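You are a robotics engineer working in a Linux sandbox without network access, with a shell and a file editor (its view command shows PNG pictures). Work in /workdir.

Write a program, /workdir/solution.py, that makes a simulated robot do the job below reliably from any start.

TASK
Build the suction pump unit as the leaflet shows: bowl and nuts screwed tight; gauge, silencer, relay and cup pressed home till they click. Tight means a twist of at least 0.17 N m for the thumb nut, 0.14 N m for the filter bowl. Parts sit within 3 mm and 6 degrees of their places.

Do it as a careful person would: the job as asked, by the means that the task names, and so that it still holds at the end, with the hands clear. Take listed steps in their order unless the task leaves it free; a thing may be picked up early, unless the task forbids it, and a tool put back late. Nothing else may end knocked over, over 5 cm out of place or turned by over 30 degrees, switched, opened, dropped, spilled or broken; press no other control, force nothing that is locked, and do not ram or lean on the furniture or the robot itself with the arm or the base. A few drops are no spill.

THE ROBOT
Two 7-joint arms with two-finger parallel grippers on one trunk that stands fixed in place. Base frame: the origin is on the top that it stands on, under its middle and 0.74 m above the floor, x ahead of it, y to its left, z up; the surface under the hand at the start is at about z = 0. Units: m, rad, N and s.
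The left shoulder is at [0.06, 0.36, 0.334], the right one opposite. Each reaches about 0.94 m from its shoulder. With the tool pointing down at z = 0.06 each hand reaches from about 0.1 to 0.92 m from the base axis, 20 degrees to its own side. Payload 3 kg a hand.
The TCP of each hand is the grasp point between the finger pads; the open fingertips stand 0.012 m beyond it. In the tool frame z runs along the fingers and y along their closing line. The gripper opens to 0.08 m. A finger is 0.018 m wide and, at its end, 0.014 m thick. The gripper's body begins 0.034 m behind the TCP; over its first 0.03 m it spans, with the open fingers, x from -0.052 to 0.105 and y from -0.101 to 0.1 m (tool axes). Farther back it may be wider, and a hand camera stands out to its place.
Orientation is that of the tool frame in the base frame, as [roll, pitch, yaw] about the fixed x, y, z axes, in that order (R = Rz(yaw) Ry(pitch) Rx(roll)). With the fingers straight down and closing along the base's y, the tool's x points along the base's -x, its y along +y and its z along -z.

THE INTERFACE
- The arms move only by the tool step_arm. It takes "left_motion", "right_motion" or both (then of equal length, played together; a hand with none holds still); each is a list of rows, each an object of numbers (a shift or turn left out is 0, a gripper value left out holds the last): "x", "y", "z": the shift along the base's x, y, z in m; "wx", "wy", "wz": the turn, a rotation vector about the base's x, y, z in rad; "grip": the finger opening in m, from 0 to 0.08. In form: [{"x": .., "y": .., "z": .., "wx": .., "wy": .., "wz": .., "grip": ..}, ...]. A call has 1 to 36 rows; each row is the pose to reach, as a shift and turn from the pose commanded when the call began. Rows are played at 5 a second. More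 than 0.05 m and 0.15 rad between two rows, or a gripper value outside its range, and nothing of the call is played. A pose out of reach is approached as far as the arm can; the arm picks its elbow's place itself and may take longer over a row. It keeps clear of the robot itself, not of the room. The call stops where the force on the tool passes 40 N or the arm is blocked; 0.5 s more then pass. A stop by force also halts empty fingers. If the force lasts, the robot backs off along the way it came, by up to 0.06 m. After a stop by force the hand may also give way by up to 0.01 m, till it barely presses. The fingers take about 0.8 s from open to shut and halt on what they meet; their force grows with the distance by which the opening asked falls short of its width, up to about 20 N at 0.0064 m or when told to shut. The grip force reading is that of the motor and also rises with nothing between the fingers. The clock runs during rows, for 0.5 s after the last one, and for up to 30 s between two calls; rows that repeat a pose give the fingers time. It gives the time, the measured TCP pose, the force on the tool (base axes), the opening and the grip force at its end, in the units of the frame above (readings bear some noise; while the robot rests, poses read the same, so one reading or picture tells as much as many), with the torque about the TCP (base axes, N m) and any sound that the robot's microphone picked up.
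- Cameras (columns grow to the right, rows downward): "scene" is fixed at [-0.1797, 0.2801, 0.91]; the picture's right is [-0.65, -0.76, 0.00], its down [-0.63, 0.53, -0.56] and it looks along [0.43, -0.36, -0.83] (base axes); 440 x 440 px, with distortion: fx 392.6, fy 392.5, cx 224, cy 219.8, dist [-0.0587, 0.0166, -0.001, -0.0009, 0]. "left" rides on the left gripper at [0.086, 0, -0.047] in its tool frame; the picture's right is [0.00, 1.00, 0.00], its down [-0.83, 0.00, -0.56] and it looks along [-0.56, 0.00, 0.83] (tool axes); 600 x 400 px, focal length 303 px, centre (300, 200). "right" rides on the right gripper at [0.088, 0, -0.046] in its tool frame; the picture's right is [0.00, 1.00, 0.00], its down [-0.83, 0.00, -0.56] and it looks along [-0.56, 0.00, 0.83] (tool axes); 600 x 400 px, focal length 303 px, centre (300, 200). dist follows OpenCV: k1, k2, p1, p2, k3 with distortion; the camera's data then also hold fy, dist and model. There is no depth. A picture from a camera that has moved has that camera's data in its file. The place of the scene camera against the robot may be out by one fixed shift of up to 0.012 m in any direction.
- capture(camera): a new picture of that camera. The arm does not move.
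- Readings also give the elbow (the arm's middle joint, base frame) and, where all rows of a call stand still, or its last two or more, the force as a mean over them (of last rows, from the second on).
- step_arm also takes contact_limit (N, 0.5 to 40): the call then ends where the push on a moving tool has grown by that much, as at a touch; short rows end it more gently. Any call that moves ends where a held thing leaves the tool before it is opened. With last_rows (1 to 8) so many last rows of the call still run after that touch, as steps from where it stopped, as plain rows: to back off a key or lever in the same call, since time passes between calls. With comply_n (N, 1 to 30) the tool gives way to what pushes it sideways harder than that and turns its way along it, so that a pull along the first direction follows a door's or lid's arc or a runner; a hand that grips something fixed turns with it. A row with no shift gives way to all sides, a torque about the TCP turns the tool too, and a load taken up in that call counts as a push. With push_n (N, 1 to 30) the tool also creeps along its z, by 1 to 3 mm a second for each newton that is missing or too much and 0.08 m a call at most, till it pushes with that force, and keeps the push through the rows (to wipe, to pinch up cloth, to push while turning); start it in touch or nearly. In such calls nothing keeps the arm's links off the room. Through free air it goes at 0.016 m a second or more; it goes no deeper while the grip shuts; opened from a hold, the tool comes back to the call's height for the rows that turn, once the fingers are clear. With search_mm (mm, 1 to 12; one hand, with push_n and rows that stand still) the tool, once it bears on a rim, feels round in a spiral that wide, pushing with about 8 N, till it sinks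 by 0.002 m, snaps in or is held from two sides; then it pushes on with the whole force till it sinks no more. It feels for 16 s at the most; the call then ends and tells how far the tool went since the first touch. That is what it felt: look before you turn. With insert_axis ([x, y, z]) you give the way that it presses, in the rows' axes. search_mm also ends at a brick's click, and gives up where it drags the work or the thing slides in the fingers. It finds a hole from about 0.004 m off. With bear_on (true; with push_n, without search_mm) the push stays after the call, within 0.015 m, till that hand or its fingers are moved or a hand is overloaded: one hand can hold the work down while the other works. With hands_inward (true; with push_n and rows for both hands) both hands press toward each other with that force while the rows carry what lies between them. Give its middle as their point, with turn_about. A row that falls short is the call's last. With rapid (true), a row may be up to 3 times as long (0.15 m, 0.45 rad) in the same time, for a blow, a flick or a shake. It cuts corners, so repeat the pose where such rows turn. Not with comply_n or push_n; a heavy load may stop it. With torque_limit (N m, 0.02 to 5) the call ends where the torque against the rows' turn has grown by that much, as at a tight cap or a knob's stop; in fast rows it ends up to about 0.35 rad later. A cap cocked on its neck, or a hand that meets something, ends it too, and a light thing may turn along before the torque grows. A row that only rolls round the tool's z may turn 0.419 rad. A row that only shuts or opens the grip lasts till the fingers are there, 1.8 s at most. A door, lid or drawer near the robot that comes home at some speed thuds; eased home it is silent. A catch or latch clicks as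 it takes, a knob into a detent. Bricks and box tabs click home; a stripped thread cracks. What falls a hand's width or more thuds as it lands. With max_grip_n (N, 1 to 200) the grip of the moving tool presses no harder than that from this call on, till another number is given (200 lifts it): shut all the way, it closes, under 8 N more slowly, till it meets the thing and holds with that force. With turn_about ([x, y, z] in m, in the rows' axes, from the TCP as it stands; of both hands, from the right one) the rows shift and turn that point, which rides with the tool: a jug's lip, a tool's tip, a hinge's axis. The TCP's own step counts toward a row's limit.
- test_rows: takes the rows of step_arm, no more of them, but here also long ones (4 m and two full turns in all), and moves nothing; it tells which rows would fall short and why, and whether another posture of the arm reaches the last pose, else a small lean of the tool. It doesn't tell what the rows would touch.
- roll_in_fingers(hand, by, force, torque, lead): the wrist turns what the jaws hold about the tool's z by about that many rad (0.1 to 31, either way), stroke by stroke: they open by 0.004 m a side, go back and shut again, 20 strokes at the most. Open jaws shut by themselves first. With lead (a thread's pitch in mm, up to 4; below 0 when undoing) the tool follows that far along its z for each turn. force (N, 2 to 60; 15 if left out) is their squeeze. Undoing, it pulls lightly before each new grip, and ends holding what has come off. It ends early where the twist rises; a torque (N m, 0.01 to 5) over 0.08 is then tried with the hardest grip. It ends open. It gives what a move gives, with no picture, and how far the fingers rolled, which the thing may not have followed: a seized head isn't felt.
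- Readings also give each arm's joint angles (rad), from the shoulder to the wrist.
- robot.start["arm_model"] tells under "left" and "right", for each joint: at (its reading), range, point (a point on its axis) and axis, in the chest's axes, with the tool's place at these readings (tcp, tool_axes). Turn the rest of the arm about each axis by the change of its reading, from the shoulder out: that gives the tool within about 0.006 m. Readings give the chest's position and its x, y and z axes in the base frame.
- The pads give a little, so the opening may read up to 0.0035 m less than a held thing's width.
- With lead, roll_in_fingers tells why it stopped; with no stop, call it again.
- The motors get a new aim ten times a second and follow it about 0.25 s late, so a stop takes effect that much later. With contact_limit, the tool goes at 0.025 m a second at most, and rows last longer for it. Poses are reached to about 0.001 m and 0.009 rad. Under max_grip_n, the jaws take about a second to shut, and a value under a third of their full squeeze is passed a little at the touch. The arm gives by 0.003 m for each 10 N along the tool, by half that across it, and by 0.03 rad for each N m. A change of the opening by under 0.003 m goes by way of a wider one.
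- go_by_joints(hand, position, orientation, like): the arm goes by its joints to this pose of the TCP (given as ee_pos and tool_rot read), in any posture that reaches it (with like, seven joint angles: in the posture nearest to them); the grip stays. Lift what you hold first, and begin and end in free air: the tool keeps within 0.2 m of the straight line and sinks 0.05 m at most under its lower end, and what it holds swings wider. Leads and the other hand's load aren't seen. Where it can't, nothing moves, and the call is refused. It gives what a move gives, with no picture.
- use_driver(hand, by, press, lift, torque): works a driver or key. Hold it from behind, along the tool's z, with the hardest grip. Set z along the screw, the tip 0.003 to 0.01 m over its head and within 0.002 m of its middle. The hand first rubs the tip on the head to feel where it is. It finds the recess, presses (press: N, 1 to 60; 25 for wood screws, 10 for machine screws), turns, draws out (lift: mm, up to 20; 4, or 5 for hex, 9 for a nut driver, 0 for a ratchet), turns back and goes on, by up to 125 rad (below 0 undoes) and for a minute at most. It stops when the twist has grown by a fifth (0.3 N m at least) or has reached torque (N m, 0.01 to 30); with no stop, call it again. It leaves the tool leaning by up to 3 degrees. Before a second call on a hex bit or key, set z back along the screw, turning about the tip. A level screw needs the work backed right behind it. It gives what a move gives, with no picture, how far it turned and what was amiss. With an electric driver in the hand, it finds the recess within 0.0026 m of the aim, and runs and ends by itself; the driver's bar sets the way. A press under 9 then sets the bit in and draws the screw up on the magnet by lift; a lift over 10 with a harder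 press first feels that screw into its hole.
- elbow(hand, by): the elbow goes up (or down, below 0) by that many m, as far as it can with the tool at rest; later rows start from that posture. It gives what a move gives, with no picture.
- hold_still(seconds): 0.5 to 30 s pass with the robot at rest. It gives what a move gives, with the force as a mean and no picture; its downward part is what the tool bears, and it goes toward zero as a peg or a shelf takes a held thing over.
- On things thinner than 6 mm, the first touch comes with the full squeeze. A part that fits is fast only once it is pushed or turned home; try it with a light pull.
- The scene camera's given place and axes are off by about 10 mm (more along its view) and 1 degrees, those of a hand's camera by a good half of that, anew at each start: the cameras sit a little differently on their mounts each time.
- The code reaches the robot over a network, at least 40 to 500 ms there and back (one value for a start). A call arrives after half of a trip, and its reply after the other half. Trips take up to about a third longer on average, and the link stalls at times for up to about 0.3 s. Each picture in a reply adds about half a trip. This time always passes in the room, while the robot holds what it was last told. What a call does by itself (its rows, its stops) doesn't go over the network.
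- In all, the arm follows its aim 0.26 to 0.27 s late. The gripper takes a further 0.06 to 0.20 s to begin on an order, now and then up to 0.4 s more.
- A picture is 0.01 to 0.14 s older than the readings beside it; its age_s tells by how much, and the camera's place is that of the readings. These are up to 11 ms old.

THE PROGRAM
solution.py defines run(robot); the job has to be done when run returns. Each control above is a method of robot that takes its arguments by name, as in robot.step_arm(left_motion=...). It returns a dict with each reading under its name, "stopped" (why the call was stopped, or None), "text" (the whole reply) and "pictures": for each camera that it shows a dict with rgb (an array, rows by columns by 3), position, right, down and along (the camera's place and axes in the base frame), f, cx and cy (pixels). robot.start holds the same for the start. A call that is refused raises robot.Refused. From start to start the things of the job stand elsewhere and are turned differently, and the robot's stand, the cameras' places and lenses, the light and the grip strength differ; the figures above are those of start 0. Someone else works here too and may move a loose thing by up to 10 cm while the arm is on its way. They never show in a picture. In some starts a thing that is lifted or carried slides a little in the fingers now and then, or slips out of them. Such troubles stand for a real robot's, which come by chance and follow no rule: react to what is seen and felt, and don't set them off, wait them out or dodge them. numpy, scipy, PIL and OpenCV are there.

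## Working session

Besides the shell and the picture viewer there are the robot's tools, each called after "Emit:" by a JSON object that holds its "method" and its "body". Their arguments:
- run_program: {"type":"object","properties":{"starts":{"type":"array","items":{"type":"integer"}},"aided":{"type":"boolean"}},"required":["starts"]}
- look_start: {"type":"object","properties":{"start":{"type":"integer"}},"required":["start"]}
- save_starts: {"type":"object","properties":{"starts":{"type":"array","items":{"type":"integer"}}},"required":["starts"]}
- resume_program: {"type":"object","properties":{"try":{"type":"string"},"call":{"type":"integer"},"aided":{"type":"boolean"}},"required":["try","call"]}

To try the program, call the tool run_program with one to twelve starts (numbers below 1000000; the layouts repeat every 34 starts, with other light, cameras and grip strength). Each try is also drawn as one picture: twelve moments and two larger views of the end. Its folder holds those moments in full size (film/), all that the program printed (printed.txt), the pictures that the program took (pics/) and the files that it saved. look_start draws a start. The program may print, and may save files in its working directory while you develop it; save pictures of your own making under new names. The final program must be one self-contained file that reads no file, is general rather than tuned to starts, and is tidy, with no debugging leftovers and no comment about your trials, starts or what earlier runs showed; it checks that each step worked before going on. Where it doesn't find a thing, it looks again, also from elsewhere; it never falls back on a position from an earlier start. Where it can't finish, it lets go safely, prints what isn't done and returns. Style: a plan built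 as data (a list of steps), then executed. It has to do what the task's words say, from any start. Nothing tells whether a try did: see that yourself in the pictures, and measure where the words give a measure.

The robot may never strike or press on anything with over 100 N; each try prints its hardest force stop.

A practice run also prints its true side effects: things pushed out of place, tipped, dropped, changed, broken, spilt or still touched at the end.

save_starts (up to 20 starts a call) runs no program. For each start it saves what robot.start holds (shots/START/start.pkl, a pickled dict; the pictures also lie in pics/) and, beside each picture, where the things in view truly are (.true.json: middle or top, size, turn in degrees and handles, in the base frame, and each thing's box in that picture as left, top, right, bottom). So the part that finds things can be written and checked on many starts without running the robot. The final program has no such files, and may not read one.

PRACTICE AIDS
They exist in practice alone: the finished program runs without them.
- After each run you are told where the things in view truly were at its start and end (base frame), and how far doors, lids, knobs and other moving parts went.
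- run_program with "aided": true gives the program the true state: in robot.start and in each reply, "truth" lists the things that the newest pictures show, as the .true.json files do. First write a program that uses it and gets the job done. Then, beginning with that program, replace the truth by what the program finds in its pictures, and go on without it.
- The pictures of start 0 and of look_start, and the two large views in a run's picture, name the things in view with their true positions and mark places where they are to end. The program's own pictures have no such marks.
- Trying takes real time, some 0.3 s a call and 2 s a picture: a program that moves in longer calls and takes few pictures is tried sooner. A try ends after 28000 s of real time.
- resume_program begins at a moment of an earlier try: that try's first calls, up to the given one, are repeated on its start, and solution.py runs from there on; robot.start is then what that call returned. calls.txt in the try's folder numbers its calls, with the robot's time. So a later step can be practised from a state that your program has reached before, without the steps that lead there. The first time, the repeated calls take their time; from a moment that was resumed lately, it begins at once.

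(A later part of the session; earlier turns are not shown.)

```bash
cd /workdir && ls && wc -l src/*.py && nproc
```

```text
c0.pkl
c1.pkl
data
dev.py
dry.out
dry.sh
dry_all.out
e1.py
fake.py
keep
kin0.py
lg.sh
lib0.py
log.txt
mk.sh
o1.txt
o2.txt
pics
plot.py
prof
runs
shots
snap1
solution.py
src
src_old1
src_old2
src_old3
src_old4
src_old5
start0
sub.py
t1.py
t10.py
t100.py
t101.py
t11.py
t12.py
t13.py
t14.py
t15.py
t16.py
t17.py
t18.py
t19.py
t2.py
t20.py
t21.py
t22.py
t23.py
t24.py
t25.py
t26.py
t27.py
t28.py
t29.py
t3.py
t30.py
t31.py
t32.py
t33.py
t34.py
t35.py
t36.py
t37.py
t38.py
t39.py
t4.py
t40.py
t41.py
t42.py
t43.py
t44.py
t45.py
t46.py
t47.py
t48.py
t49.py
t5.py
t50.py
t51.py
t52.py
t53.py
t54.py
t55.py
t56.py
t57.py
t58.py
t59.py
t6.py
t60.py
t61.py
t62.py
t7.py
t70.py
t71.py
t72.py
t73.py
t74.py
t75.py
t76.py
t77.py
t78.py
t8.py
t80.py
t81.py
t82.py
t83.py
t84.py
t85.py
t86.py
t87.py
t88.py
t89.py
t9.py
t90.py
t91.py
t92.py
t93.py
t94.py
t95.py
t96.py
t97.py
t98.py
t99.py
top.py
truth.py
viz.py
   286 src/a_geometry.py
   118 src/b_shapes.py
   322 src/c_arms.py
   185 src/d1_edges.py
   130 src/d2_colour.py
   129 src/d3_find.py
    96 src/d4_room.py
    88 src/e_body.py
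    54 src/exp0.py
   366 src/f_bench.py
   352 src/g_planner.py
   397 src/h_skills.py
    35 src/i_plan.py
    73 src/kin.py
    94 src/x_collect.py
    18 src/x_exam.py
   130 src/x_exp1.py
    55 src/x_exp2.py
    36 src/x_exp3.py
    44 src/x_exp4.py
    25 src/x_exp5.py
    24 src/x_exp6.py
   203 src/x_exp7.py
    29 src/x_exp8.py
    28 src/x_exp9.py
   192 src/x_log.py
    66 src/x_survey0.py
  3575 total
2
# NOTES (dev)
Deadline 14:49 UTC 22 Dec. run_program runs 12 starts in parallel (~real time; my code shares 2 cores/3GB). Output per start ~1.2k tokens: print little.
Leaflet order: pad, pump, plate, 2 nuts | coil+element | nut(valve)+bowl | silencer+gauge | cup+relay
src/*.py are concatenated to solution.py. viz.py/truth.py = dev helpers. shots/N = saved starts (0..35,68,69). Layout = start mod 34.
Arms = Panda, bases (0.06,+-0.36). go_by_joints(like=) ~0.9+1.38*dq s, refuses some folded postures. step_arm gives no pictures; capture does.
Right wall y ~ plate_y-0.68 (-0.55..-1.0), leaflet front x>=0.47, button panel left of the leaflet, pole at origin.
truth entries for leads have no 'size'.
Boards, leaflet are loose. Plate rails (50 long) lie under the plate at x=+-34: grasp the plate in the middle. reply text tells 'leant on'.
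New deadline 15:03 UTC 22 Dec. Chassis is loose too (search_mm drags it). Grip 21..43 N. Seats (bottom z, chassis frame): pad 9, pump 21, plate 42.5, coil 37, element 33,
valve nut touch 72.5 -> tight 66.5 (37 rad), bowl touch 31 -> 25 (19 rad), silencer 15 ('heard: snap', low force). search_mm=4 slid silencer off fitting. push_n=28 slides fingers.
```

```bash
cd /workdir && cat src/g_planner.py
```

```text
# ---------------------------------------------------------------- choosing grasps

CRUISE = 0.105
STANDOFF = 0.12
HANDOVER_COST = 3.0
MEETING_PLACES = np.array([(0.37, 0.0, 0.22), (0.42, 0.0, 0.29), (0.46, 0.03, 0.37)])
DIAL = np.arange(24) * np.pi / 12
STROKES = (2.5, 1.65, 1.05, 0.5)
cost_of = attrgetter('cost')


def span_of(points, tools):
    """The opening with which the fingers pass some points freely on their way along each tool's axis."""
    x, y, z = np.moveaxis(apply(inv(tools), points), -1, 0)
    return 2 * np.where((np.abs(x) < 0.0105) & (z < 0.013), np.abs(y), 0).max(-1) + 0.009


@dataclass(eq=False)
class Grasp:
    """How the tool holds a part: its pose in the part's frame, and the width between the pads."""
    shape: Shape
    pose: np.ndarray
    width: float
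    cost: float = 0.0

    @property
    def slant(self):
        return angle_between(self.pose[:3, 2], -UP)

    @property
    def load(self):
        return apply(inv(self.pose), self.shape.corners)

    @cached_property
    def span(self):
        return max(float(span_of(self.shape.cloud, self.pose)), self.width + 0.009)


@dataclass
class Approach:
    """Ways for a hand to come down to a grasp in a straight line: tool poses, and for each the posture high above it."""
    cost: float
    hand: str
    grasp: Grasp
    opening: float
    tools: list
    hovers: list


@dataclass
class Meeting:
    """A way to pass a part: the giver's posture, the taker's postures before it closes in, and the taker's grasp."""
    cost: float
    giving: np.ndarray
    taking: list
    grasp: Grasp


@cache
def grasps(kind):
    """The grasps that a kind of part allows, from above, aslant, from the side and from below."""
    found = []
    for (rank, (height, width, *phase)), slant, depth in product(enumerate(kind.holds), range(-165, 181, 15), (1, 4, 7)):
        pose = spin(np.radians(sum(phase))) @ frame(turn(1, np.radians(slant)) @ DOWN, height * MM * UP)
        grasp = Grasp(kind.shape, pose @ shift(0, 0, -depth * MM), width * MM, 0.2 * rank + 0.03 * depth)
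        points, boxes = apply(inv(grasp.pose), kind.shape.cloud), hand_boxes(grasp.width + 0.002)
        if box_distance(boxes, points).min() > 0 and box_distance(boxes[:len(PALM_BOXES)], points).min() > 0.007:
            found.append(grasp)
    return found


def spins(kind, count=24):
    """The turns about its axis that leave a part looking the same."""
    count = kind.sides or count
    return spin(np.arange(count) * 2 * np.pi / count)


def pinch(gaps, least, ample=0.008):
    """The cost of going through narrow gaps."""
    return np.where(gaps > least, 1.5 * np.maximum(0, 1 - gaps / ample) ** 2, np.inf)


def rise_from(bottom):
    return max(0.05, CRUISE - bottom)


def descent(space, grasp, tools, opening, rise, costs=0.0, ways=UP, turning=0.0, least=0.0008):
    """The best approach to any of some tool poses, with room to roll on by so much there; None if there is none.

    The way of each pose is how the hand shifts, on drawing back, for each metre that it rises.
    """
    costs, ways = costs + space.stigma(tools), ways + np.zeros((len(tools), 3))
    wrists = apply(tools, [[0, 0, -0.207]])[:, 0] - BASES[space.hand] - 0.334 * UP
    gaps = np.where(np.isfinite(costs) & (norm(wrists) < 0.83), 1.0, -1.0)
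    for height in (0, 0.012, 0.03, 0.06, rise):
        live = np.flatnonzero(gaps > least)
        if len(live):
            gaps[live] = np.minimum(gaps[live], space.hand_gap(shift(height * ways[live]) @ tools[live], opening, reach=0.008))
    costs = costs + pinch(gaps, least)
    live = np.argsort(costs)[:min(300, np.isfinite(costs).sum())]
    which, q = space.solutions(tools[live])
    which, found = live[which], []
    prices = np.where(q[:, 6] + turning < space.limits[1, 6] - 0.04, costs[which], np.inf)
    for cost, k, posture in space.choices(which, q, prices, 16):
        line = follow(space.hand, posture, shift(np.outer([0.33, 0.67, 1], rise * ways[k])) @ tools[k])
        rolled = follow(space.hand, posture + turning * np.eye(7)[6], tools[k] @ spin(np.arange(turning, -0.01, -0.3)))
        if space.allows(np.vstack([line, rolled])):
            whirl = min(5, (np.abs(np.diff(line, axis=0, prepend=[posture])).max() / 0.25) ** 3)
            found.append((cost + whirl + max(0, space.strain(line[-1]) - space.strain(posture)), tools[k], line[-1]))
        if len(found) > 3 and cost > min(map(first, found)):
            break
    if not found:
        return None
    costs, tools, hovers = zip(*[one for one in sorted(found, key=first) if one[0] < min(map(first, found)) + 3])
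    return Approach(costs[0], space.hand, grasp, opening, tools, hovers)


def cheapest(options):
    return min(filter(None, options), key=cost_of, default=None)


@cache
def fine_hand_model(opening):
    fingers, rest = hand_boxes(opening, fingers_only=True), np.reshape(PALM_BOXES + WRIST_BOXES, (-1, 3, 2)) * MM
    return np.vstack([fingers, rest]), np.vstack([box_points(fingers, 0.003), box_points(rest, 0.01)])


def hands_gap(poses, opening, other_opening):
    """The least room between a hand and the other one at some poses in its tool frame."""
    (boxes, points), (other_boxes, other_points) = (fine_hand_model(round(o, 3)) for o in (opening, other_opening))
    return min(box_distance(boxes, apply(poses, other_points)).min(),
               box_distance(other_boxes, apply(inv(poses), points)).min())


@cache
def mates(kind, held, wanted):
    """The spins of a grasp by which a second hand can take a held part, the best first, each with its cost."""
    found, backs = [], shift(np.outer([0, 0.008, 0.016, 0.028, 0.045, 0.07], UP))
    for pose in spins(kind, 4) @ wanted.pose:
        relative = inv(held.pose) @ pose
        if relative[2, 2] < 0.4 and (gap := hands_gap(relative[None], held.width, wanted.span)) > 0.002:
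            gap = min(gap, hands_gap(relative @ inv(backs), held.width, wanted.span),
                      hands_gap(backs @ relative, held.span, wanted.width))
            if gap > 0.002:
                found.append((2 * pinch(gap, 0.002) + 0.3 * abs(relative[1, 1]), Grasp(kind.shape, pose, wanted.width)))
    return sorted(found, key=first)


class Planner:
    """Finds the best chain of grasps that takes a part to its seat: in one hand, or passed once or twice.

    Without a seat, the chain only has to end with the part upright in a hand.
    """

    def __init__(self, bench, part, seat=None, drop=0.0):
        self.bench, self.part, self.seat, self.drop, self.kind = bench, part, seat, drop, KINDS[part.name]
        self.others = bench.things(without=part)
        for name in ('space', 'picking', 'seating', 'meeting'):
            setattr(self, name, cache(getattr(self, name)))

    def space(self, hand, with_part=None):
        """A hand's surroundings, with the part where it lies, in its seat, or left out."""
        part = self.part.at(self.seat) if with_part == 'seated' else self.part
        return self.bench.space(hand, self.others + [part] * bool(with_part))

    def pick_poses(self, grasp):
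        """The tool poses of a grasp on the loose part that do not lean too far, and the cost of each lean."""
        poses = [self.part.pose]
        if self.kind.flips and abs(self.part.axis[2]) < 0.5:
            poses.append(flipped(self.part).pose)
        if not self.kind.sides:
            poses = [pose @ spin(np.arctan2(pose[2, 1], pose[2, 0])) for pose in poses]
        tools = np.vstack([pose @ spins(self.kind) @ grasp.pose for pose in poses])
        lean, skew = angle_between(tools[:, :3, 2], -UP), np.abs(tools[:, 2, 1])
        fair = (lean < 0.9) & (skew < 0.55)
        return tools[fair], (lean[fair] / 0.6) ** 2 + 2 * skew[fair] ** 2

    def picking(self, hand, grasp):
        tools, costs = self.pick_poses(grasp)
        space, rise = self.space(hand, 'lying'), rise_from(self.part.bottom)
        wide = descent(space, grasp, tools, min(grasp.span + 0.008, 0.08), rise, costs)
        if wide and wide.cost < costs.min() + 0.9:
            return wide
        return cheapest([wide, descent(space, grasp, tools, grasp.span - 0.001, rise, costs + 0.1)])

    def seating(self, hand, grasp):
        if self.seat is None:
            return Approach(0.0, hand, grasp, grasp.span, [], []) if grasp.slant < 0.1 else None
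        options = []
        for drop in {0.0, self.drop}:
            tools = shift(drop * UP) @ self.seat @ spins(self.kind) @ grasp.pose
            shut = self.space(hand).hand_gap(tools, grasp.width, reach=0.002)
            costs = np.where(shut > 0.0008, (grasp.slant / 0.52) ** 2 + 150 * drop, np.inf)
            rise = rise_from(self.seat[2, 3] + drop)
            options.append(descent(self.space(hand, 'seated'), grasp, tools, grasp.span - 0.002, rise, costs))
        return cheapest(options)

    def rough_poses(self, height, yaw, lean, skew, depth, aside):
        """Tool poses with a point of the part's axis between the pads, their openings, and what lean and misfit cost.

        Where the hand stands aside, one finger rakes the part to the middle as it shuts.
        """
        rots = turn(2, yaw) @ turn(1, lean) @ turn(0, skew) @ DOWN
        closing = np.abs(rots[:, :, 1] @ self.part.pose[:3, :3])
        square = closing.max(1) if self.kind.sides else np.maximum(closing[:, 2], norm(closing[:, :2]))
        on_flats = self.kind.flips & ((closing[:, 2] > 0.7) | bool(self.kind.sides))
        spare = 0.2 * np.ptp(self.part.shape.corners, axis=0).min() * on_flats * (depth / 0.0095) ** 2
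        inset = np.c_[np.tanh(9 * rots[:, 2, 0]) * (depth - 0.003), aside, -depth - spare]
        tools = frame(rots, apply(self.part.pose, np.outer(height, UP))) @ shift(inset)
        spans = np.hstack([span_of(self.part.cloud(), some) for some in np.array_split(tools, 20)])
        costs = (np.arccos(square.clip(0, 1)) / 0.35) ** 2 + (lean / 0.7) ** 2 + 4 * skew ** 2 + (depth / 0.007) ** 3
        return tools, np.ceil(spans / 0.004) * 0.004, costs + np.abs(aside) / 0.015

    def ways_out(self, tools):
        """Upright and slanting ways to draw the part out: each one's tool pose, its shift per rise, and its cost."""
        which, veer = lattice(range(len(tools)), (0, 0.45, -0.45, 0.85, -0.85)).T
        sides = tools[which.astype(int), :3, 1]
        ways = np.einsum('nij,nj->ni', rotmat(veer[:, None] * sides), UP - sides * sides[:, 2:])
        ways, cloud = ways / ways[:, 2:], self.part.cloud()
        passed = cloud[::len(cloud) // 80] + np.multiply.outer([0.012, 0.025, 0.04, 0.06], ways)[:, :, None]
        room = cKDTree(self.space('right').points).query(passed, distance_upper_bound=0.004)[0].min((0, 2))
        return which.astype(int), ways, np.where((room < 0.004) & (veer != 0), np.inf, veer ** 2)

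    def snatching(self):
        """The best rough pick, good only for moving the part aside, or None.

        The search breeds from its near misses, and puts up with less and less room as it goes on.
        """
        part, best = self.part, None
        spaces = [self.space(hand, 'lying') for hand in HANDS]
        random = np.random.default_rng(sum(len(space.shunned) for space in spaces))
        heights = [part.shape.middle[2]] + [hold[0] * MM for hold in self.kind.holds[:2]]
        heading = np.arctan2(*part.pose[1::-1, 2 if abs(part.axis[2]) < 0.95 else 0])
        trials = lattice(heights, heading + DIAL, ticks(1.3, 0.26), (0, 0.25, -0.25), (0.003, 0.007, 0.0093), [0])
        bounds = np.array([(min(heights), heading, -1.4, -0.5, 0.002, -0.03), (max(heights), heading + 6.5, 1.4, 0.5, 0.0095, 0.03)])
        for generation, least in enumerate(np.linspace(0.001, -0.0008, 14)):
            tools, openings, costs = self.rough_poses(*trials.T)
            gaps, slack = np.full((2, len(tools)), -1.0)
            for opening in np.unique(openings[openings < 0.081]):
                live = np.flatnonzero((openings == opening) & (costs < (best.cost - 0.3 if best else 11)))
                gaps[live] = spaces[0].hand_gap(tools[live], opening, reach=0.008)
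            live = np.argsort(0.0003 * costs - gaps.clip(None, 0.004))[:min(1000, (gaps > -1).sum())]
            room = np.max([space.arm_room(tools[live]) for space in spaces], 0)
            slack[live] = np.minimum(gaps[live] - least, (room - 0.012) / 2)
            for opening, space in product(np.unique(openings[slack > 0]), spaces):
                live = np.flatnonzero((openings == opening) & (slack > 0))
                live = live[np.argsort(costs[live])[:100]]
                which, ways, prices = self.ways_out(tools[live])
                best = cheapest([best, descent(space, None, tools[live[which]], opening, rise_from(part.bottom),
                                               costs[live[which]] + prices, ways, least=least)])
            if best and best.cost < 4 + generation:
                break
            fittest = np.argsort(0.0002 * costs - slack)
            niches = np.unique(np.rint(trials[fittest, 1:3] / 0.4), axis=0, return_index=True)[1]
            trials = trials[np.r_[fittest[:30], fittest[np.sort(niches)[:30]]]].repeat(25, 0)
            trials += random.normal(0, (0.002, 0.1, 0.08, 0.06, 0.001, 0.005), trials.shape) * random.random((len(trials), 1))
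            trials = np.vstack([trials.clip(*bounds), random.uniform(*bounds, (3000, 6))])
        return best

    def meeting(self, giver, held, wanted):
        taker, side = OTHER[giver], 1 if giver == 'right' else -1
        for price, grasp in mates(self.kind, held, wanted)[:2]:
            relative = inv(held.pose) @ grasp.pose
            across = unit(UP - relative[:3, 2])
            ahead = unit(np.cross(across, np.cross(UP + relative[:3, 2] + [1e-3, 0, 0], across)))
            level = np.diag([-side, side, -1]) @ np.array([np.cross(across, ahead), across, ahead])
            place, yaw, roll, pitch = lattice(range(len(MEETING_PLACES)), (0, 0.45, -0.45), (0, 0.4, -0.4), HEADINGS).T
            givers = frame(turn(2, yaw) @ turn(0, roll) @ turn(1, pitch) @ level, MEETING_PLACES[place.astype(int)])
            fair = np.flatnonzero(np.maximum(givers[:, 2, 2], (givers @ relative)[:, 2, 2]) < 0.2)
            costs = 0.2 * place[fair]
            for hand, tools in ((giver, givers[fair]), (taker, givers[fair] @ relative @ shift(0, 0, -STANDOFF))):
                which, q = self.space(hand).solutions(tools, 0.35)
                least = np.full(len(fair), np.inf)
                np.minimum.at(least, which, self.space(hand).strain(q))
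                costs += least
            for k in np.argsort(costs)[:12]:
                if postures := self.meeting_postures(giver, held, givers[fair[k]], givers[fair[k]] @ relative):
                    return Meeting(price + costs[k] / 2, *postures, grasp)
        return None

    def meeting_postures(self, giver, held, giving, taking):
        """Postures from which the giver can draw back and the taker can close in, or None."""
        postures = [None]
        for hand, start, way in ((giver, giving, -STANDOFF), (OTHER[giver], taking @ shift(0, 0, -STANDOFF), STANDOFF)):
            space = self.bench.space(hand, self.others, postures[0], transit=True)
            alone = self.bench.space(hand, self.others, transit=True)
            line = start @ shift(np.outer([0, 0.33, 0.67, 1], way * UP))
            if space.hand_gap(line[:1], 0.06)[0] < 0.015 or alone.hand_gap(line, 0.06, held.load).min() < 0.015:
                return None
            lines = [follow(hand, q, line) for _, _, q in space.choices(*space.solutions(line[:1]), 0, 4, 0.025)]
            postures = [q[0] for q in lines if alone.allows(q)]
            if not postures:
                return None
            if hand == giver:
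                offered = postures[0]
        return offered, postures

    def chains(self, held):
        """Each hand that may begin, with the grasps that follow one another and the least that they cost."""
        every = grasps(self.kind)
        upright = [g for g in every if g.slant < 0.3]
        sideways = [g for g in every if round(np.degrees(g.slant)) in (90, 135, 180)]
        tails = [()] + [(g,) for g in upright] + [(a, b) for a in sideways for b in upright if b.slant < 0.1]
        prices = [sum(g.cost + HANDOVER_COST for g in tail) + sum((g.slant / 0.52) ** 2 for g in tail[-1:]) for tail in tails]
        if held:
            starts = [(0, held.hand, held.grasp)]
        else:
            starts = [(g.cost + costs.min(), hand, g) for g in every if len(costs := self.pick_poses(g)[1]) for hand in HANDS]
        return sorted(((cost + (price if tail else (slant / 0.52) ** 2), hand, (grasp, *tail))
                       for cost, hand, grasp in starts for slant in [grasp.slant]
                       for price, tail in zip(prices, tails) if tail or slant < 0.85), key=first)

    def best(self, held=None):
        """The moves of the cheapest chain, if any: a pick unless the part is held, the meetings, and the seating."""
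        best, least = None, np.inf
        for bound, hand, chain in self.chains(held):
            if bound + 1.0 >= least:
                break
            hands = [hand, OTHER[hand], hand][:len(chain)]
            passes = list(zip(hands, chain, chain[1:]))
            if not (last := self.seating(hands[-1], chain[-1])) or not (held or self.picking(hand, chain[0])):
                continue
            moves = [] if held else [self.picking(hand, chain[0])]
            cost = sum(m.cost for m in moves + [last]) + sum(g.cost for g in chain) + HANDOVER_COST * len(passes)
            if cost + 0.5 >= least or not all(mates(self.kind, a, b) for _, a, b in passes):
                continue
            if cost + sum(mates(self.kind, a, b)[0][0] + 0.8 for _, a, b in passes) < least:
                meetings = [self.meeting(*one) for one in passes]
                if all(meetings) and (cost := cost + sum(m.cost for m in meetings)) < least:
                    best, least = moves + meetings + [last], cost
        return best

    def from_above(self, height, opening, turning=0.0):
        """The best approach to a height on the seated part's axis, with room to turn the hand by so much; or None."""
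        options, grasp = [], Grasp(self.kind.shape, frame(DOWN, height * UP), opening)
        for hand in HANDS:
            space, tools = self.space(hand), self.seat @ spin(DIAL) @ grasp.pose
            gaps = space.hand_gap(tools, opening, reach=0.008)
            swept = np.min([np.roll(gaps, k) for k in range(int(np.ceil(turning / 0.265)) + 1)], 0)
            options.append(descent(space, grasp, tools, opening, rise_from(self.seat[2, 3]), pinch(swept, 0.0003), turning=turning))
        return cheapest(options)

    def screwing(self, height, opening):
        """The best approach for turning the seated part and the stroke that it leaves room for, or None."""
        options = []
        for price, (lift, stroke) in enumerate(product((0, 0.003), STROKES)):
            if all(price + 0.5 < option[0] for option in options):
                if approach := self.from_above(height + lift, opening, stroke):
                    options.append((price + approach.cost, approach, stroke))
        return min(options, key=first)[1:] if options else None
```

```bash
cd /workdir && cat src/h_skills.py src/i_plan.py
```

```text
# ---------------------------------------------------------------- handling the parts

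ATTEMPTS = 8
PATIENCE = 1500
GRIP_SPREAD = np.array([0.0007, 0.0002, 0.001, 0.015, 0.025, 0.02])


@dataclass
class Step:
    """A part that goes to a site of the chassis, and how it is made fast there.

    The heights are those of its underside, in millimetres: where it enters, where it comes to rest, and at home.
    Where the fingers have no room, it may be let go by as much as drop above its rest.
    A part with a thread is gripped at grip above its home and turned until it takes the torque.
    """
    part: str
    site: tuple
    entry: float
    rest: float
    home: float
    finish: str = 'leave'
    drop: float = 0.0
    pitch: float = 0.0
    grip: float = 0.0
    torque: float = 0.0

    def seat(self, height):
        return shift(np.array([*self.site, height]) * MM)


@dataclass
class Hold:
    """A part in a hand, a rotation of the tool at which it can be laid down, and how often it failed to go on."""
    hand: str
    name: str
    grasp: Grasp
    lie: np.ndarray
    failures: int = 0


class Fitter:
    """Carries out the steps, checks each, and tries again where one did not work."""

    def __init__(self, robot, parts):
        self.body = Body(robot)
        self.bench = Bench(self.body, parts)
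        self.exits, self.doubted, self.staged, self.placed = {}, [], [], None

    def persist(self, action):
        """Tries something until it works, so many times and for so many seconds at most."""
        deadline = self.body.reading['clock'] + PATIENCE
        for shunned in self.bench.shunned.values():
            shunned.clear()
        for attempt in range(1, ATTEMPTS + 1):
            try:
                return action()
            except Trouble:
                self.recover()
                if attempt == ATTEMPTS or self.body.reading['clock'] > deadline:
                    raise

    def carry_out(self, step):
        def go_on():
            if self.placed is None:
                self.bring(step)
            getattr(self, step.finish)(step)

        self.placed, self.body.clicks = None, 0
        self.persist(go_on)

    def bring(self, step):
        """Gets a part from wherever it is on to its site, planning afresh after every move."""
        bench = self.bench
        for _ in range(10):
            part = self.held_part() if bench.held else bench.find(step.part)
            seat = bench.chassis.pose @ step.seat(step.rest)
            moves = Planner(bench, part, seat, step.drop * MM).best(bench.held)
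            if not moves and (bench.held.grasp.slant > 0.85 if bench.held else part.axis[2] < -0.5):
                moves = Planner(bench, part).best(bench.held)
            if not moves:
                self.set_down() if bench.held else self.make_room(part, seat)
            elif not bench.held:
                self.pick(part, moves[0])
            elif isinstance(moves[0], Meeting):
                self.hand_over(moves[0])
            elif self.insert(step, moves[0]):
                return
        self.set_down()
        raise Trouble(f'the {step.part} could not be brought to its site')

    def make_room(self, part, seat):
        """Moves one loose part to a free spot: the one that is wanted, or else one that is near it or near its seat."""
        bench = self.bench
        fresh = [t for t in bench.loose() if all(norm(t.centre - spot) > 0.04 for spot in self.staged)]
        focus = part.centre if part in fresh else seat[:3, 3]
        near = [t for t in fresh if norm(t.centre - focus) < 0.14]
        for lead in sorted(near, key=lambda t: norm(t.centre - focus) - t.centre[2]):
            leads = [t for t in bench.loose() if t.name == lead.name and overlap(t, lead)]
            for thing in [part] if lead is part else bench.examine(leads[0]) if leads else ():
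                if approach := Planner(bench, thing).snatching():
                    self.pick(thing, approach)
                    return self.set_down()
        self.staged.clear()
        raise Trouble(f'the hands have no room at the {part.name}')

    # ---- going in and drawing back

    def hover(self, approach):
        """Brings a hand high above one of the tool poses of an approach, and tells which pose that is."""
        bench, body, hand = self.bench, self.body, approach.hand
        bench.park(OTHER[hand])
        if not bench.held:
            body.grip(hand, approach.opening)
        k = bench.travel(hand, approach.hovers, bench.held.grasp.load if bench.held else None)
        tool, top = approach.tools[k], forward(hand, approach.hovers[k])[7, :3, 3]
        if not body.reaches(hand, tool):
            self.balk(hand, tool, 'the arm cannot go down there')
        self.exits[hand] = top, unit(top - tool[:3, 3])
        return tool

    def balk(self, hand, tool, reason):
        """Gives up a tool pose, so that the next plan takes another one if it can."""
        way = between(self.body.pose(hand), tool, [0.3, 0.6, 1])
        self.bench.shunned[hand].append(follow(hand, self.body.joints(hand), way)[-1])
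        raise Trouble(reason)

    def come_down(self, hand, tool):
        if self.body.glide(hand, shift(0.025 * self.exits[hand][1]) @ tool, 6):
            self.body.glide(hand, tool, 4, 0.003)
        if norm((self.body.pose(hand) - tool)[:3, 3]) > 0.004:
            self.balk(hand, tool, 'the hand met something on its way down')

    def withdraw(self, hand):
        """Draws a hand back the way it came in, giving way sideways if it catches."""
        if hand in self.exits:
            body, (top, way) = self.body, self.exits.pop(hand)
            pose = shift(max(0, (top - body.pose(hand)[:3, 3]) @ way) * way) @ body.pose(hand)
            if not body.glide(hand, pose, 10) and not body.glide(hand, pose, 20):
                if body.call('step_arm', **body.motion(hand, pose, 0.004), comply_n=3)['stopped']:
                    raise Trouble(f'the {hand} hand is caught')

    def recover(self):
        """Takes both hands back into free air, letting go of anything that they should not hold."""
        body, held = self.body, self.bench.held
        for hand in list(self.exits):
            with suppress(Trouble):
                if body.reading[hand + '_grasp_force'] > 5 and not (held and held.hand == hand):
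                    body.grip(hand, body.opening(hand) + 0.009)
                self.withdraw(hand)

    # ---- the part in the hand

    def held_part(self):
        held = self.bench.held
        return Thing(held.name, held.grasp.shape, self.body.pose(held.hand) @ inv(held.grasp.pose))

    def close_on(self, hand, part, tool, width=None):
        """Shuts a hand that stands at about a tool pose on a part, and tells the grasp that this gives.

        The pads centre the part; along them it stays where it was.
        """
        body, opening = self.body, self.body.opening(hand)
        body.grip(hand, 0)
        width = width or max(body.opening(hand) + 0.001, 0.007)
        if not -0.0048 < body.opening(hand) - width < 0.003:
            body.grip(hand, opening)
            self.balk(hand, tool, f'the fingers missed the {part.name}')
        miss = apply(inv(body.pose(hand)), tool[:3, 3])
        return Grasp(part.shape, inv(part.pose) @ tool @ shift(-miss * [1, 0, 1]), width)

    def feel(self):
        """Checks that the part is still between the pads as it was."""
        held, opening = self.bench.held, self.body.opening(self.bench.held.hand)
        if opening < 0.002:
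            self.bench.last_seen[held.name] = self.held_part().centre * [1, 1, 0]
            self.bench.held = None
            self.withdraw(held.hand)
            self.body.grip(held.hand, 0.06)
            raise Trouble(f'the {held.name} slipped out of the fingers')
        if abs(opening - held.grasp.width + 0.001) > 0.0045:
            held.grasp = Grasp(held.grasp.shape, held.grasp.pose, opening + 0.001)
            self.recover()
            self.set_down()
            raise Trouble(f'the {held.name} turned in the fingers')

    def regard(self, views):
        """Measures afresh how the part sits between the pads, and tells how far it had slid.

        The likeliest case counts most: it is as it was, it has sunk, or, as only two pictures tell, it has turned.
        """
        held, belief = self.bench.held, self.held_part()
        kind, tool = KINDS[held.name], self.body.pose(held.hand)
        ray, closing = unit(belief.centre - views[0].eye), tool[:3, 1]
        sinking = np.outer(np.arange(0.002, 0.016, 0.0004), closing * closing[2] - UP)
        cases = [(1.15, 1, [belief.pose]), (1.08, 1.5, search(kind, views, belief.pose[None], sinking)[0])]
        if len(views) > 1:
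            depth, angle = lattice(ticks(0.012, 0.002), ticks(0.65, 0.05)).T
            shifted = shift(np.outer(depth, ray)) @ about(tool[:3, 3], rotmat(np.outer(angle, closing))) @ belief.pose
            cases.append((1, 4, search(kind, views, shifted, np.outer(ticks(0.012, 0.0004), np.cross(ray, closing)), 3)[0]))
        options = []
        for credit, slack, poses in cases:
            for pose in poses:
                prior = pose, GRIP_SPREAD * [slack, 1, slack, 1, slack, 1] * (1 if views[1:] else 0.3), tool[:3, :3]
                part = fit(belief.at(pose), views, (4, 3, 2, 1.5), prior=prior)
                options.append((credit * agreement(part, views), part))
        part = max(options, key=first)[1]
        held.grasp = Grasp(part.shape, inv(part.pose) @ tool, held.grasp.width)
        return norm(part.cloud() - belief.cloud()).max()

    # ---- picking, passing and putting down

    def pick(self, part, approach):
        bench, hand = self.bench, approach.hand
        tool, view, others = self.hover(approach), bench.snap(hand), bench.things(without=part)
        lying = part.pose, [0.003, 0.003, 0.0005, 0.02, 0.02, 0.05], np.eye(3)
        seen = fit(part, [view], occluders=others, prior=lying)
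        if merit(seen, [view]) > 0.2 and norm(seen.centre - part.centre) < 0.004:
            part, tool = part.at(shift(seen.centre - part.centre) @ part.pose), shift(seen.centre - part.centre) @ tool
        elif view.shows(part.centre[None], others, 20)[0] and all(norm(spot - part.centre) > 0.003 for spot in self.doubted):
            self.doubted.append(part.centre)
            bench.leads[part] = SURE
            bench.notice(view, [part.name])
            raise Trouble(f'the {part.name} is no longer where it was')
        self.come_down(hand, tool)
        if approach.grasp:
            part = part.at(tool @ inv(approach.grasp.pose))
        grasp = self.close_on(hand, part, tool, approach.grasp and approach.grasp.width)
        bench.held = Hold(hand, part.name, grasp, tool[:3, :3])
        bench.forget(part)
        self.withdraw(hand)
        self.feel()

    def hand_over(self, meeting):
        bench, body, held = self.bench, self.body, self.bench.held
        giver, taker, grasp = held.hand, OTHER[held.hand], meeting.grasp
        bench.park(taker)
        body.grip(taker, grasp.span)
        bench.travel(giver, [meeting.giving], held.grasp.load)
        self.feel()
        bench.travel(taker, meeting.taking)
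        self.exits[taker] = body.pose(taker)[:3, 3], -body.pose(taker)[:3, 2]
        body.glide(taker, self.held_part().pose @ grasp.pose @ shift(0, 0, -0.06), 6)
        self.feel()
        self.regard([bench.snap(giver), bench.snap(taker)])
        tool = self.held_part().pose @ grasp.pose
        if hands_gap((inv(held.grasp.pose) @ grasp.pose)[None], held.grasp.width, grasp.span) < 0.001:
            raise Trouble(f'the {held.name} slid too far for the other hand to take it')
        if body.reaches(taker, tool) and body.glide(taker, tool @ shift(0, 0, -0.028), 5):
            body.glide(taker, tool, 5, 0.003)
        if norm((body.pose(taker) - tool)[:3, 3]) > 0.004:
            self.balk(taker, tool, 'the hands could not meet')
        grasp = self.close_on(taker, self.held_part(), tool, grasp.width)
        bench.held = Hold(taker, held.name, grasp, grasp.pose[:3, :3] if grasp.slant < 0.85 else DOWN)
        body.grip(giver, held.grasp.span)
        back = -body.pose(giver)[:3, 2]
        self.exits = {giver: (body.pose(giver)[:3, 3] + STANDOFF * back, back)}
        self.withdraw(giver)
        bench.park(giver)
        self.feel()

    def set_down(self):
        """Lays a held part on a free spot of the bench, from where it can be picked up anew."""
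        bench, body, held = self.bench, self.body, self.bench.held
        if not held:
            return
        opening, space, options = min(held.grasp.span + 0.004, 0.08), bench.space(held.hand, bench.things()), []
        for spots, (price, rot) in product(np.array_split(bench.free_spots(held.name)[:400:4], 5), enumerate((held.lie, DOWN))):
            reach = -(np.vstack([held.grasp.load, box_points(hand_boxes(opening), 1)]) @ rot[2]).min()
            tools = frame(turn(2, HEADINGS) @ rot, spots[:, None] + (reach + 0.004) * UP).reshape(-1, 4, 4)
            costs = 4 * price + 0.1 * np.arange(len(spots)).repeat(len(HEADINGS))
            options.append(descent(space, held.grasp, tools, opening, CRUISE, costs))
            if price and any(options):
                break
        else:
            raise Trouble(f'there is no room to put the {held.name} down')
        tool = self.hover(cheapest(options))
        if body.glide(held.hand, shift(0, 0, 0.02) @ tool, 3):
            body.glide(held.hand, shift(0, 0, -0.007) @ tool, 2, 0.0015)
        body.grip(held.hand, opening)
        self.staged.append(self.held_part().centre)
        bench.leads[self.held_part()], bench.held = 1.0, None
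        self.withdraw(held.hand)

    # ---- fitting

    def insert(self, step, approach):
        """Lowers the held part on to its site, feeling round if it lands on a rim. False if it needs a new plan."""
        bench, body, hand = self.bench, self.body, approach.hand
        tool = self.hover(approach)
        seat = inv(bench.chassis.pose) @ tool @ inv(approach.grasp.pose)
        self.feel()
        views = bench.both_views(self.held_part().centre)
        self.feel()
        if max(self.regard(views), bench.refit_chassis(views, [self.held_part()])) > 0.003:
            return False
        tool, depth = bench.chassis.pose @ seat @ bench.held.grasp.pose, step.entry * MM - seat[2, 3]
        overshoot = 0.003 * (seat[2, 3] < (step.rest + 1) * MM)

        def gap():
            return 0.0 if body.clicks else self.held_part().pose[2, 3] - seat[2, 3]

        if body.glide(hand, shift((depth + 0.006) * UP) @ tool, 5):
            body.glide(hand, shift(-overshoot * UP) @ tool, 4, 0.0015)
            for before in (gap() for _ in range(2)):
                if before > depth / 2:
                    body.grope(hand)
                if gap() > before - 0.002:
                    break
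        self.feel()
        if gap() > depth / 2:
            bench.held.failures += 1
            self.withdraw(hand)
            if bench.held.failures > 2:
                self.set_down()
            raise Trouble(f'the {step.part} would not go on')
        for limit in (10, 18, 26) if step.finish == 'press' else ():
            if not body.clicks:
                body.nudge(hand, ((step.home - 10) * MM - self.held_part().pose[2, 3]) * UP, limit, 0.001)
        body.grip(hand, approach.opening)
        self.placed, bench.held = Thing(step.part, approach.grasp.shape, seat), None
        bench.fitted.append(self.placed)
        self.withdraw(hand)
        self.measure(step, hand)
        return True

    def measure(self, step, hand):
        """Looks at the part on its site and notes its height. If it does not sit there, it counts as loose again."""
        bench, placed = self.bench, self.placed
        views = [bench.snap(hand)]
        views += filter(None, [bench.look(apply(bench.chassis.pose, placed.centre), 0.17, 0.85, unlike=views)])
        bench.refit_chassis(views)
        site, others = bench.chassis.pose @ placed.pose, bench.assembly(without=placed)
        heights = np.arange(step.home - 3, step.entry + 2) * MM - site[2, 3]
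        pose = search(KINDS[step.part], views, shift(np.outer(heights, UP)) @ site, np.zeros((1, 3)))[0][0]
        sitting = pose, [0.002, 0.002, 0.005, 0.1, 0.1, 0.1], np.eye(3)
        part = fit(placed.at(pose), views, (3, 2, 1.5), FREE, others, prior=sitting)

        def sits(thing):
            return (norm((thing.pose - site)[:2, 3]) < 0.0028 and angle_between(thing.axis, UP) < 0.09
                    and step.home - 3 < thing.pose[2, 3] / MM < step.rest + step.drop + 3)

        if agreement(part, views, others) < 0.4 or not sits(part):
            bench.fitted.remove(placed)
            bench.leads[part], self.placed = 1.0, None
            studied = bench.examine(part)
            if not studied or not sits(part := studied[0]):
                self.body.clicks = 0
                raise Trouble(f'the {step.part} does not sit on its site')
            bench.forget(part)
            bench.fitted.append(placed)
        placed.pose[2, 3], self.placed = part.pose[2, 3] if step.finish != 'leave' else step.home * MM, placed

    def leave(self, step):
        """A part that only lies in its place needs nothing more."""

    def press(self, step):
        """Presses a part home with the shut fingertips, unless it has clicked home already."""
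        bench, body = self.bench, self.body
        if body.clicks:
            return
        planner = Planner(bench, self.placed, bench.chassis.pose @ step.seat(step.home))
        if not (approach := planner.from_above(self.placed.shape.corners[:, 2].max() + 0.0135, 0.002)):
            raise Trouble(f'there is no room to press the {step.part}')
        hand, tool = approach.hand, self.hover(approach)
        body.glide(hand, shift(0, 0, self.placed.pose[2, 3] - step.home * MM + 0.004) @ tool, 5)
        body.glide(hand, shift(0, 0, -0.014) @ tool, 30, 0.001)
        self.withdraw(hand)
        body.grip(hand, 0.06)
        self.measure(step, hand)
        if not body.clicks and self.placed.pose[2, 3] / MM > step.home + 1.2:
            raise Trouble(f'the {step.part} has not clicked home')

    def screw(self, step):
        """Runs a nut or the bowl down its thread with a light grip, then turns it on till it takes its torque."""
        bench, body, width = self.bench, self.body, KINDS[step.part].holds[0][1] * MM
        planner = Planner(bench, self.placed, bench.chassis.pose @ step.seat(step.home))
        if not (plan := planner.screwing(step.grip * MM, width + 0.0075)):
            raise Trouble(f'there is no room to turn the {step.part}')
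        approach, stroke = plan
        hand, tool = approach.hand, self.hover(approach)
        self.come_down(hand, tool)
        if not (stroke := next((s for s in STROKES if s <= stroke and body.reaches(hand, tool @ spin(s))), None)):
            self.balk(hand, tool, f'the wrist cannot turn the {step.part}')
        wind, squeeze = partial(body.wind, hand, tool, approach.opening), 2.5 * step.torque / width
        strokes = int(2 * np.pi * (self.placed.pose[2, 3] / MM - step.home + 2) / step.pitch / stroke) + 2
        for left in range(strokes, -1, -1):
            if wind(stroke, width - 0.0045, 0.12) or not left:
                wind(min(stroke, 1), 0.0, 1.2 * step.torque, 0.05, squeeze)
                if tight := wind(min(stroke, 1), 0.0, step.torque, 0.05, squeeze):
                    break
                squeeze = min(1.3 * squeeze, 50)
        self.withdraw(hand)
        self.measure(step, hand)
        if not tight or self.placed.pose[2, 3] / MM > step.home + 2.5:
            raise Trouble(f'the {step.part} is not tight')


# ---------------------------------------------------------------- the job

NUT = dict(finish='screw', pitch=1, grip=15, torque=0.25)
PLAN = [
    Step('rubber pad', NEST, entry=27, rest=9, home=9, drop=10),
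    Step('vacuum pump', NEST, entry=27, rest=21, home=21),
    Step('clamp plate', NEST, entry=77, rest=42.4, home=42.4),
    Step('thumb nut', STUD_A, entry=63.3, rest=53.4, home=47.4, **NUT),
    Step('thumb nut', STUD_B, entry=63.3, rest=53.4, home=47.4, **NUT),
    Step('valve coil', VALVE, entry=81.5, rest=36.6, home=36.6),
    Step('filter element', FILTER, entry=48, rest=32.8, home=32.8),
    Step('thumb nut', VALVE, entry=81.5, rest=72.5, home=66.6, **NUT),
    Step('filter bowl', FILTER, entry=62.5, rest=31.3, home=25.4, finish='screw', pitch=2, grip=34, torque=0.22),
    Step('bronze silencer', VENT, entry=31.6, rest=19, home=15.3, finish='press'),
    Step('vacuum gauge', PORT, entry=33.3, rest=20.5, home=17.4, finish='press'),
    Step('suction cup', BARB, entry=42, rest=35.5, home=33.2, finish='press'),
    Step('relay', SOCKET, entry=24.2, rest=19.3, home=19.3, finish='press')]


def run(robot):
    fitter, left = Fitter(robot, [step.part for step in PLAN]), list(PLAN)
    try:
        fitter.persist(fitter.bench.survey)
        while left:
            fitter.carry_out(left[0])
            left.pop(0)
    except Trouble as trouble:
        print(f'Stopped: {trouble}. Not done: ' + ', '.join(step.part for step in left))
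    for tidy in (fitter.set_down, partial(fitter.bench.park, 'left'), partial(fitter.bench.park, 'right')):
        try:
            tidy()
        except Trouble as trouble:
            print(f'While clearing the hands: {trouble}.')
    if not left:
        print('The pump unit is built.')
```

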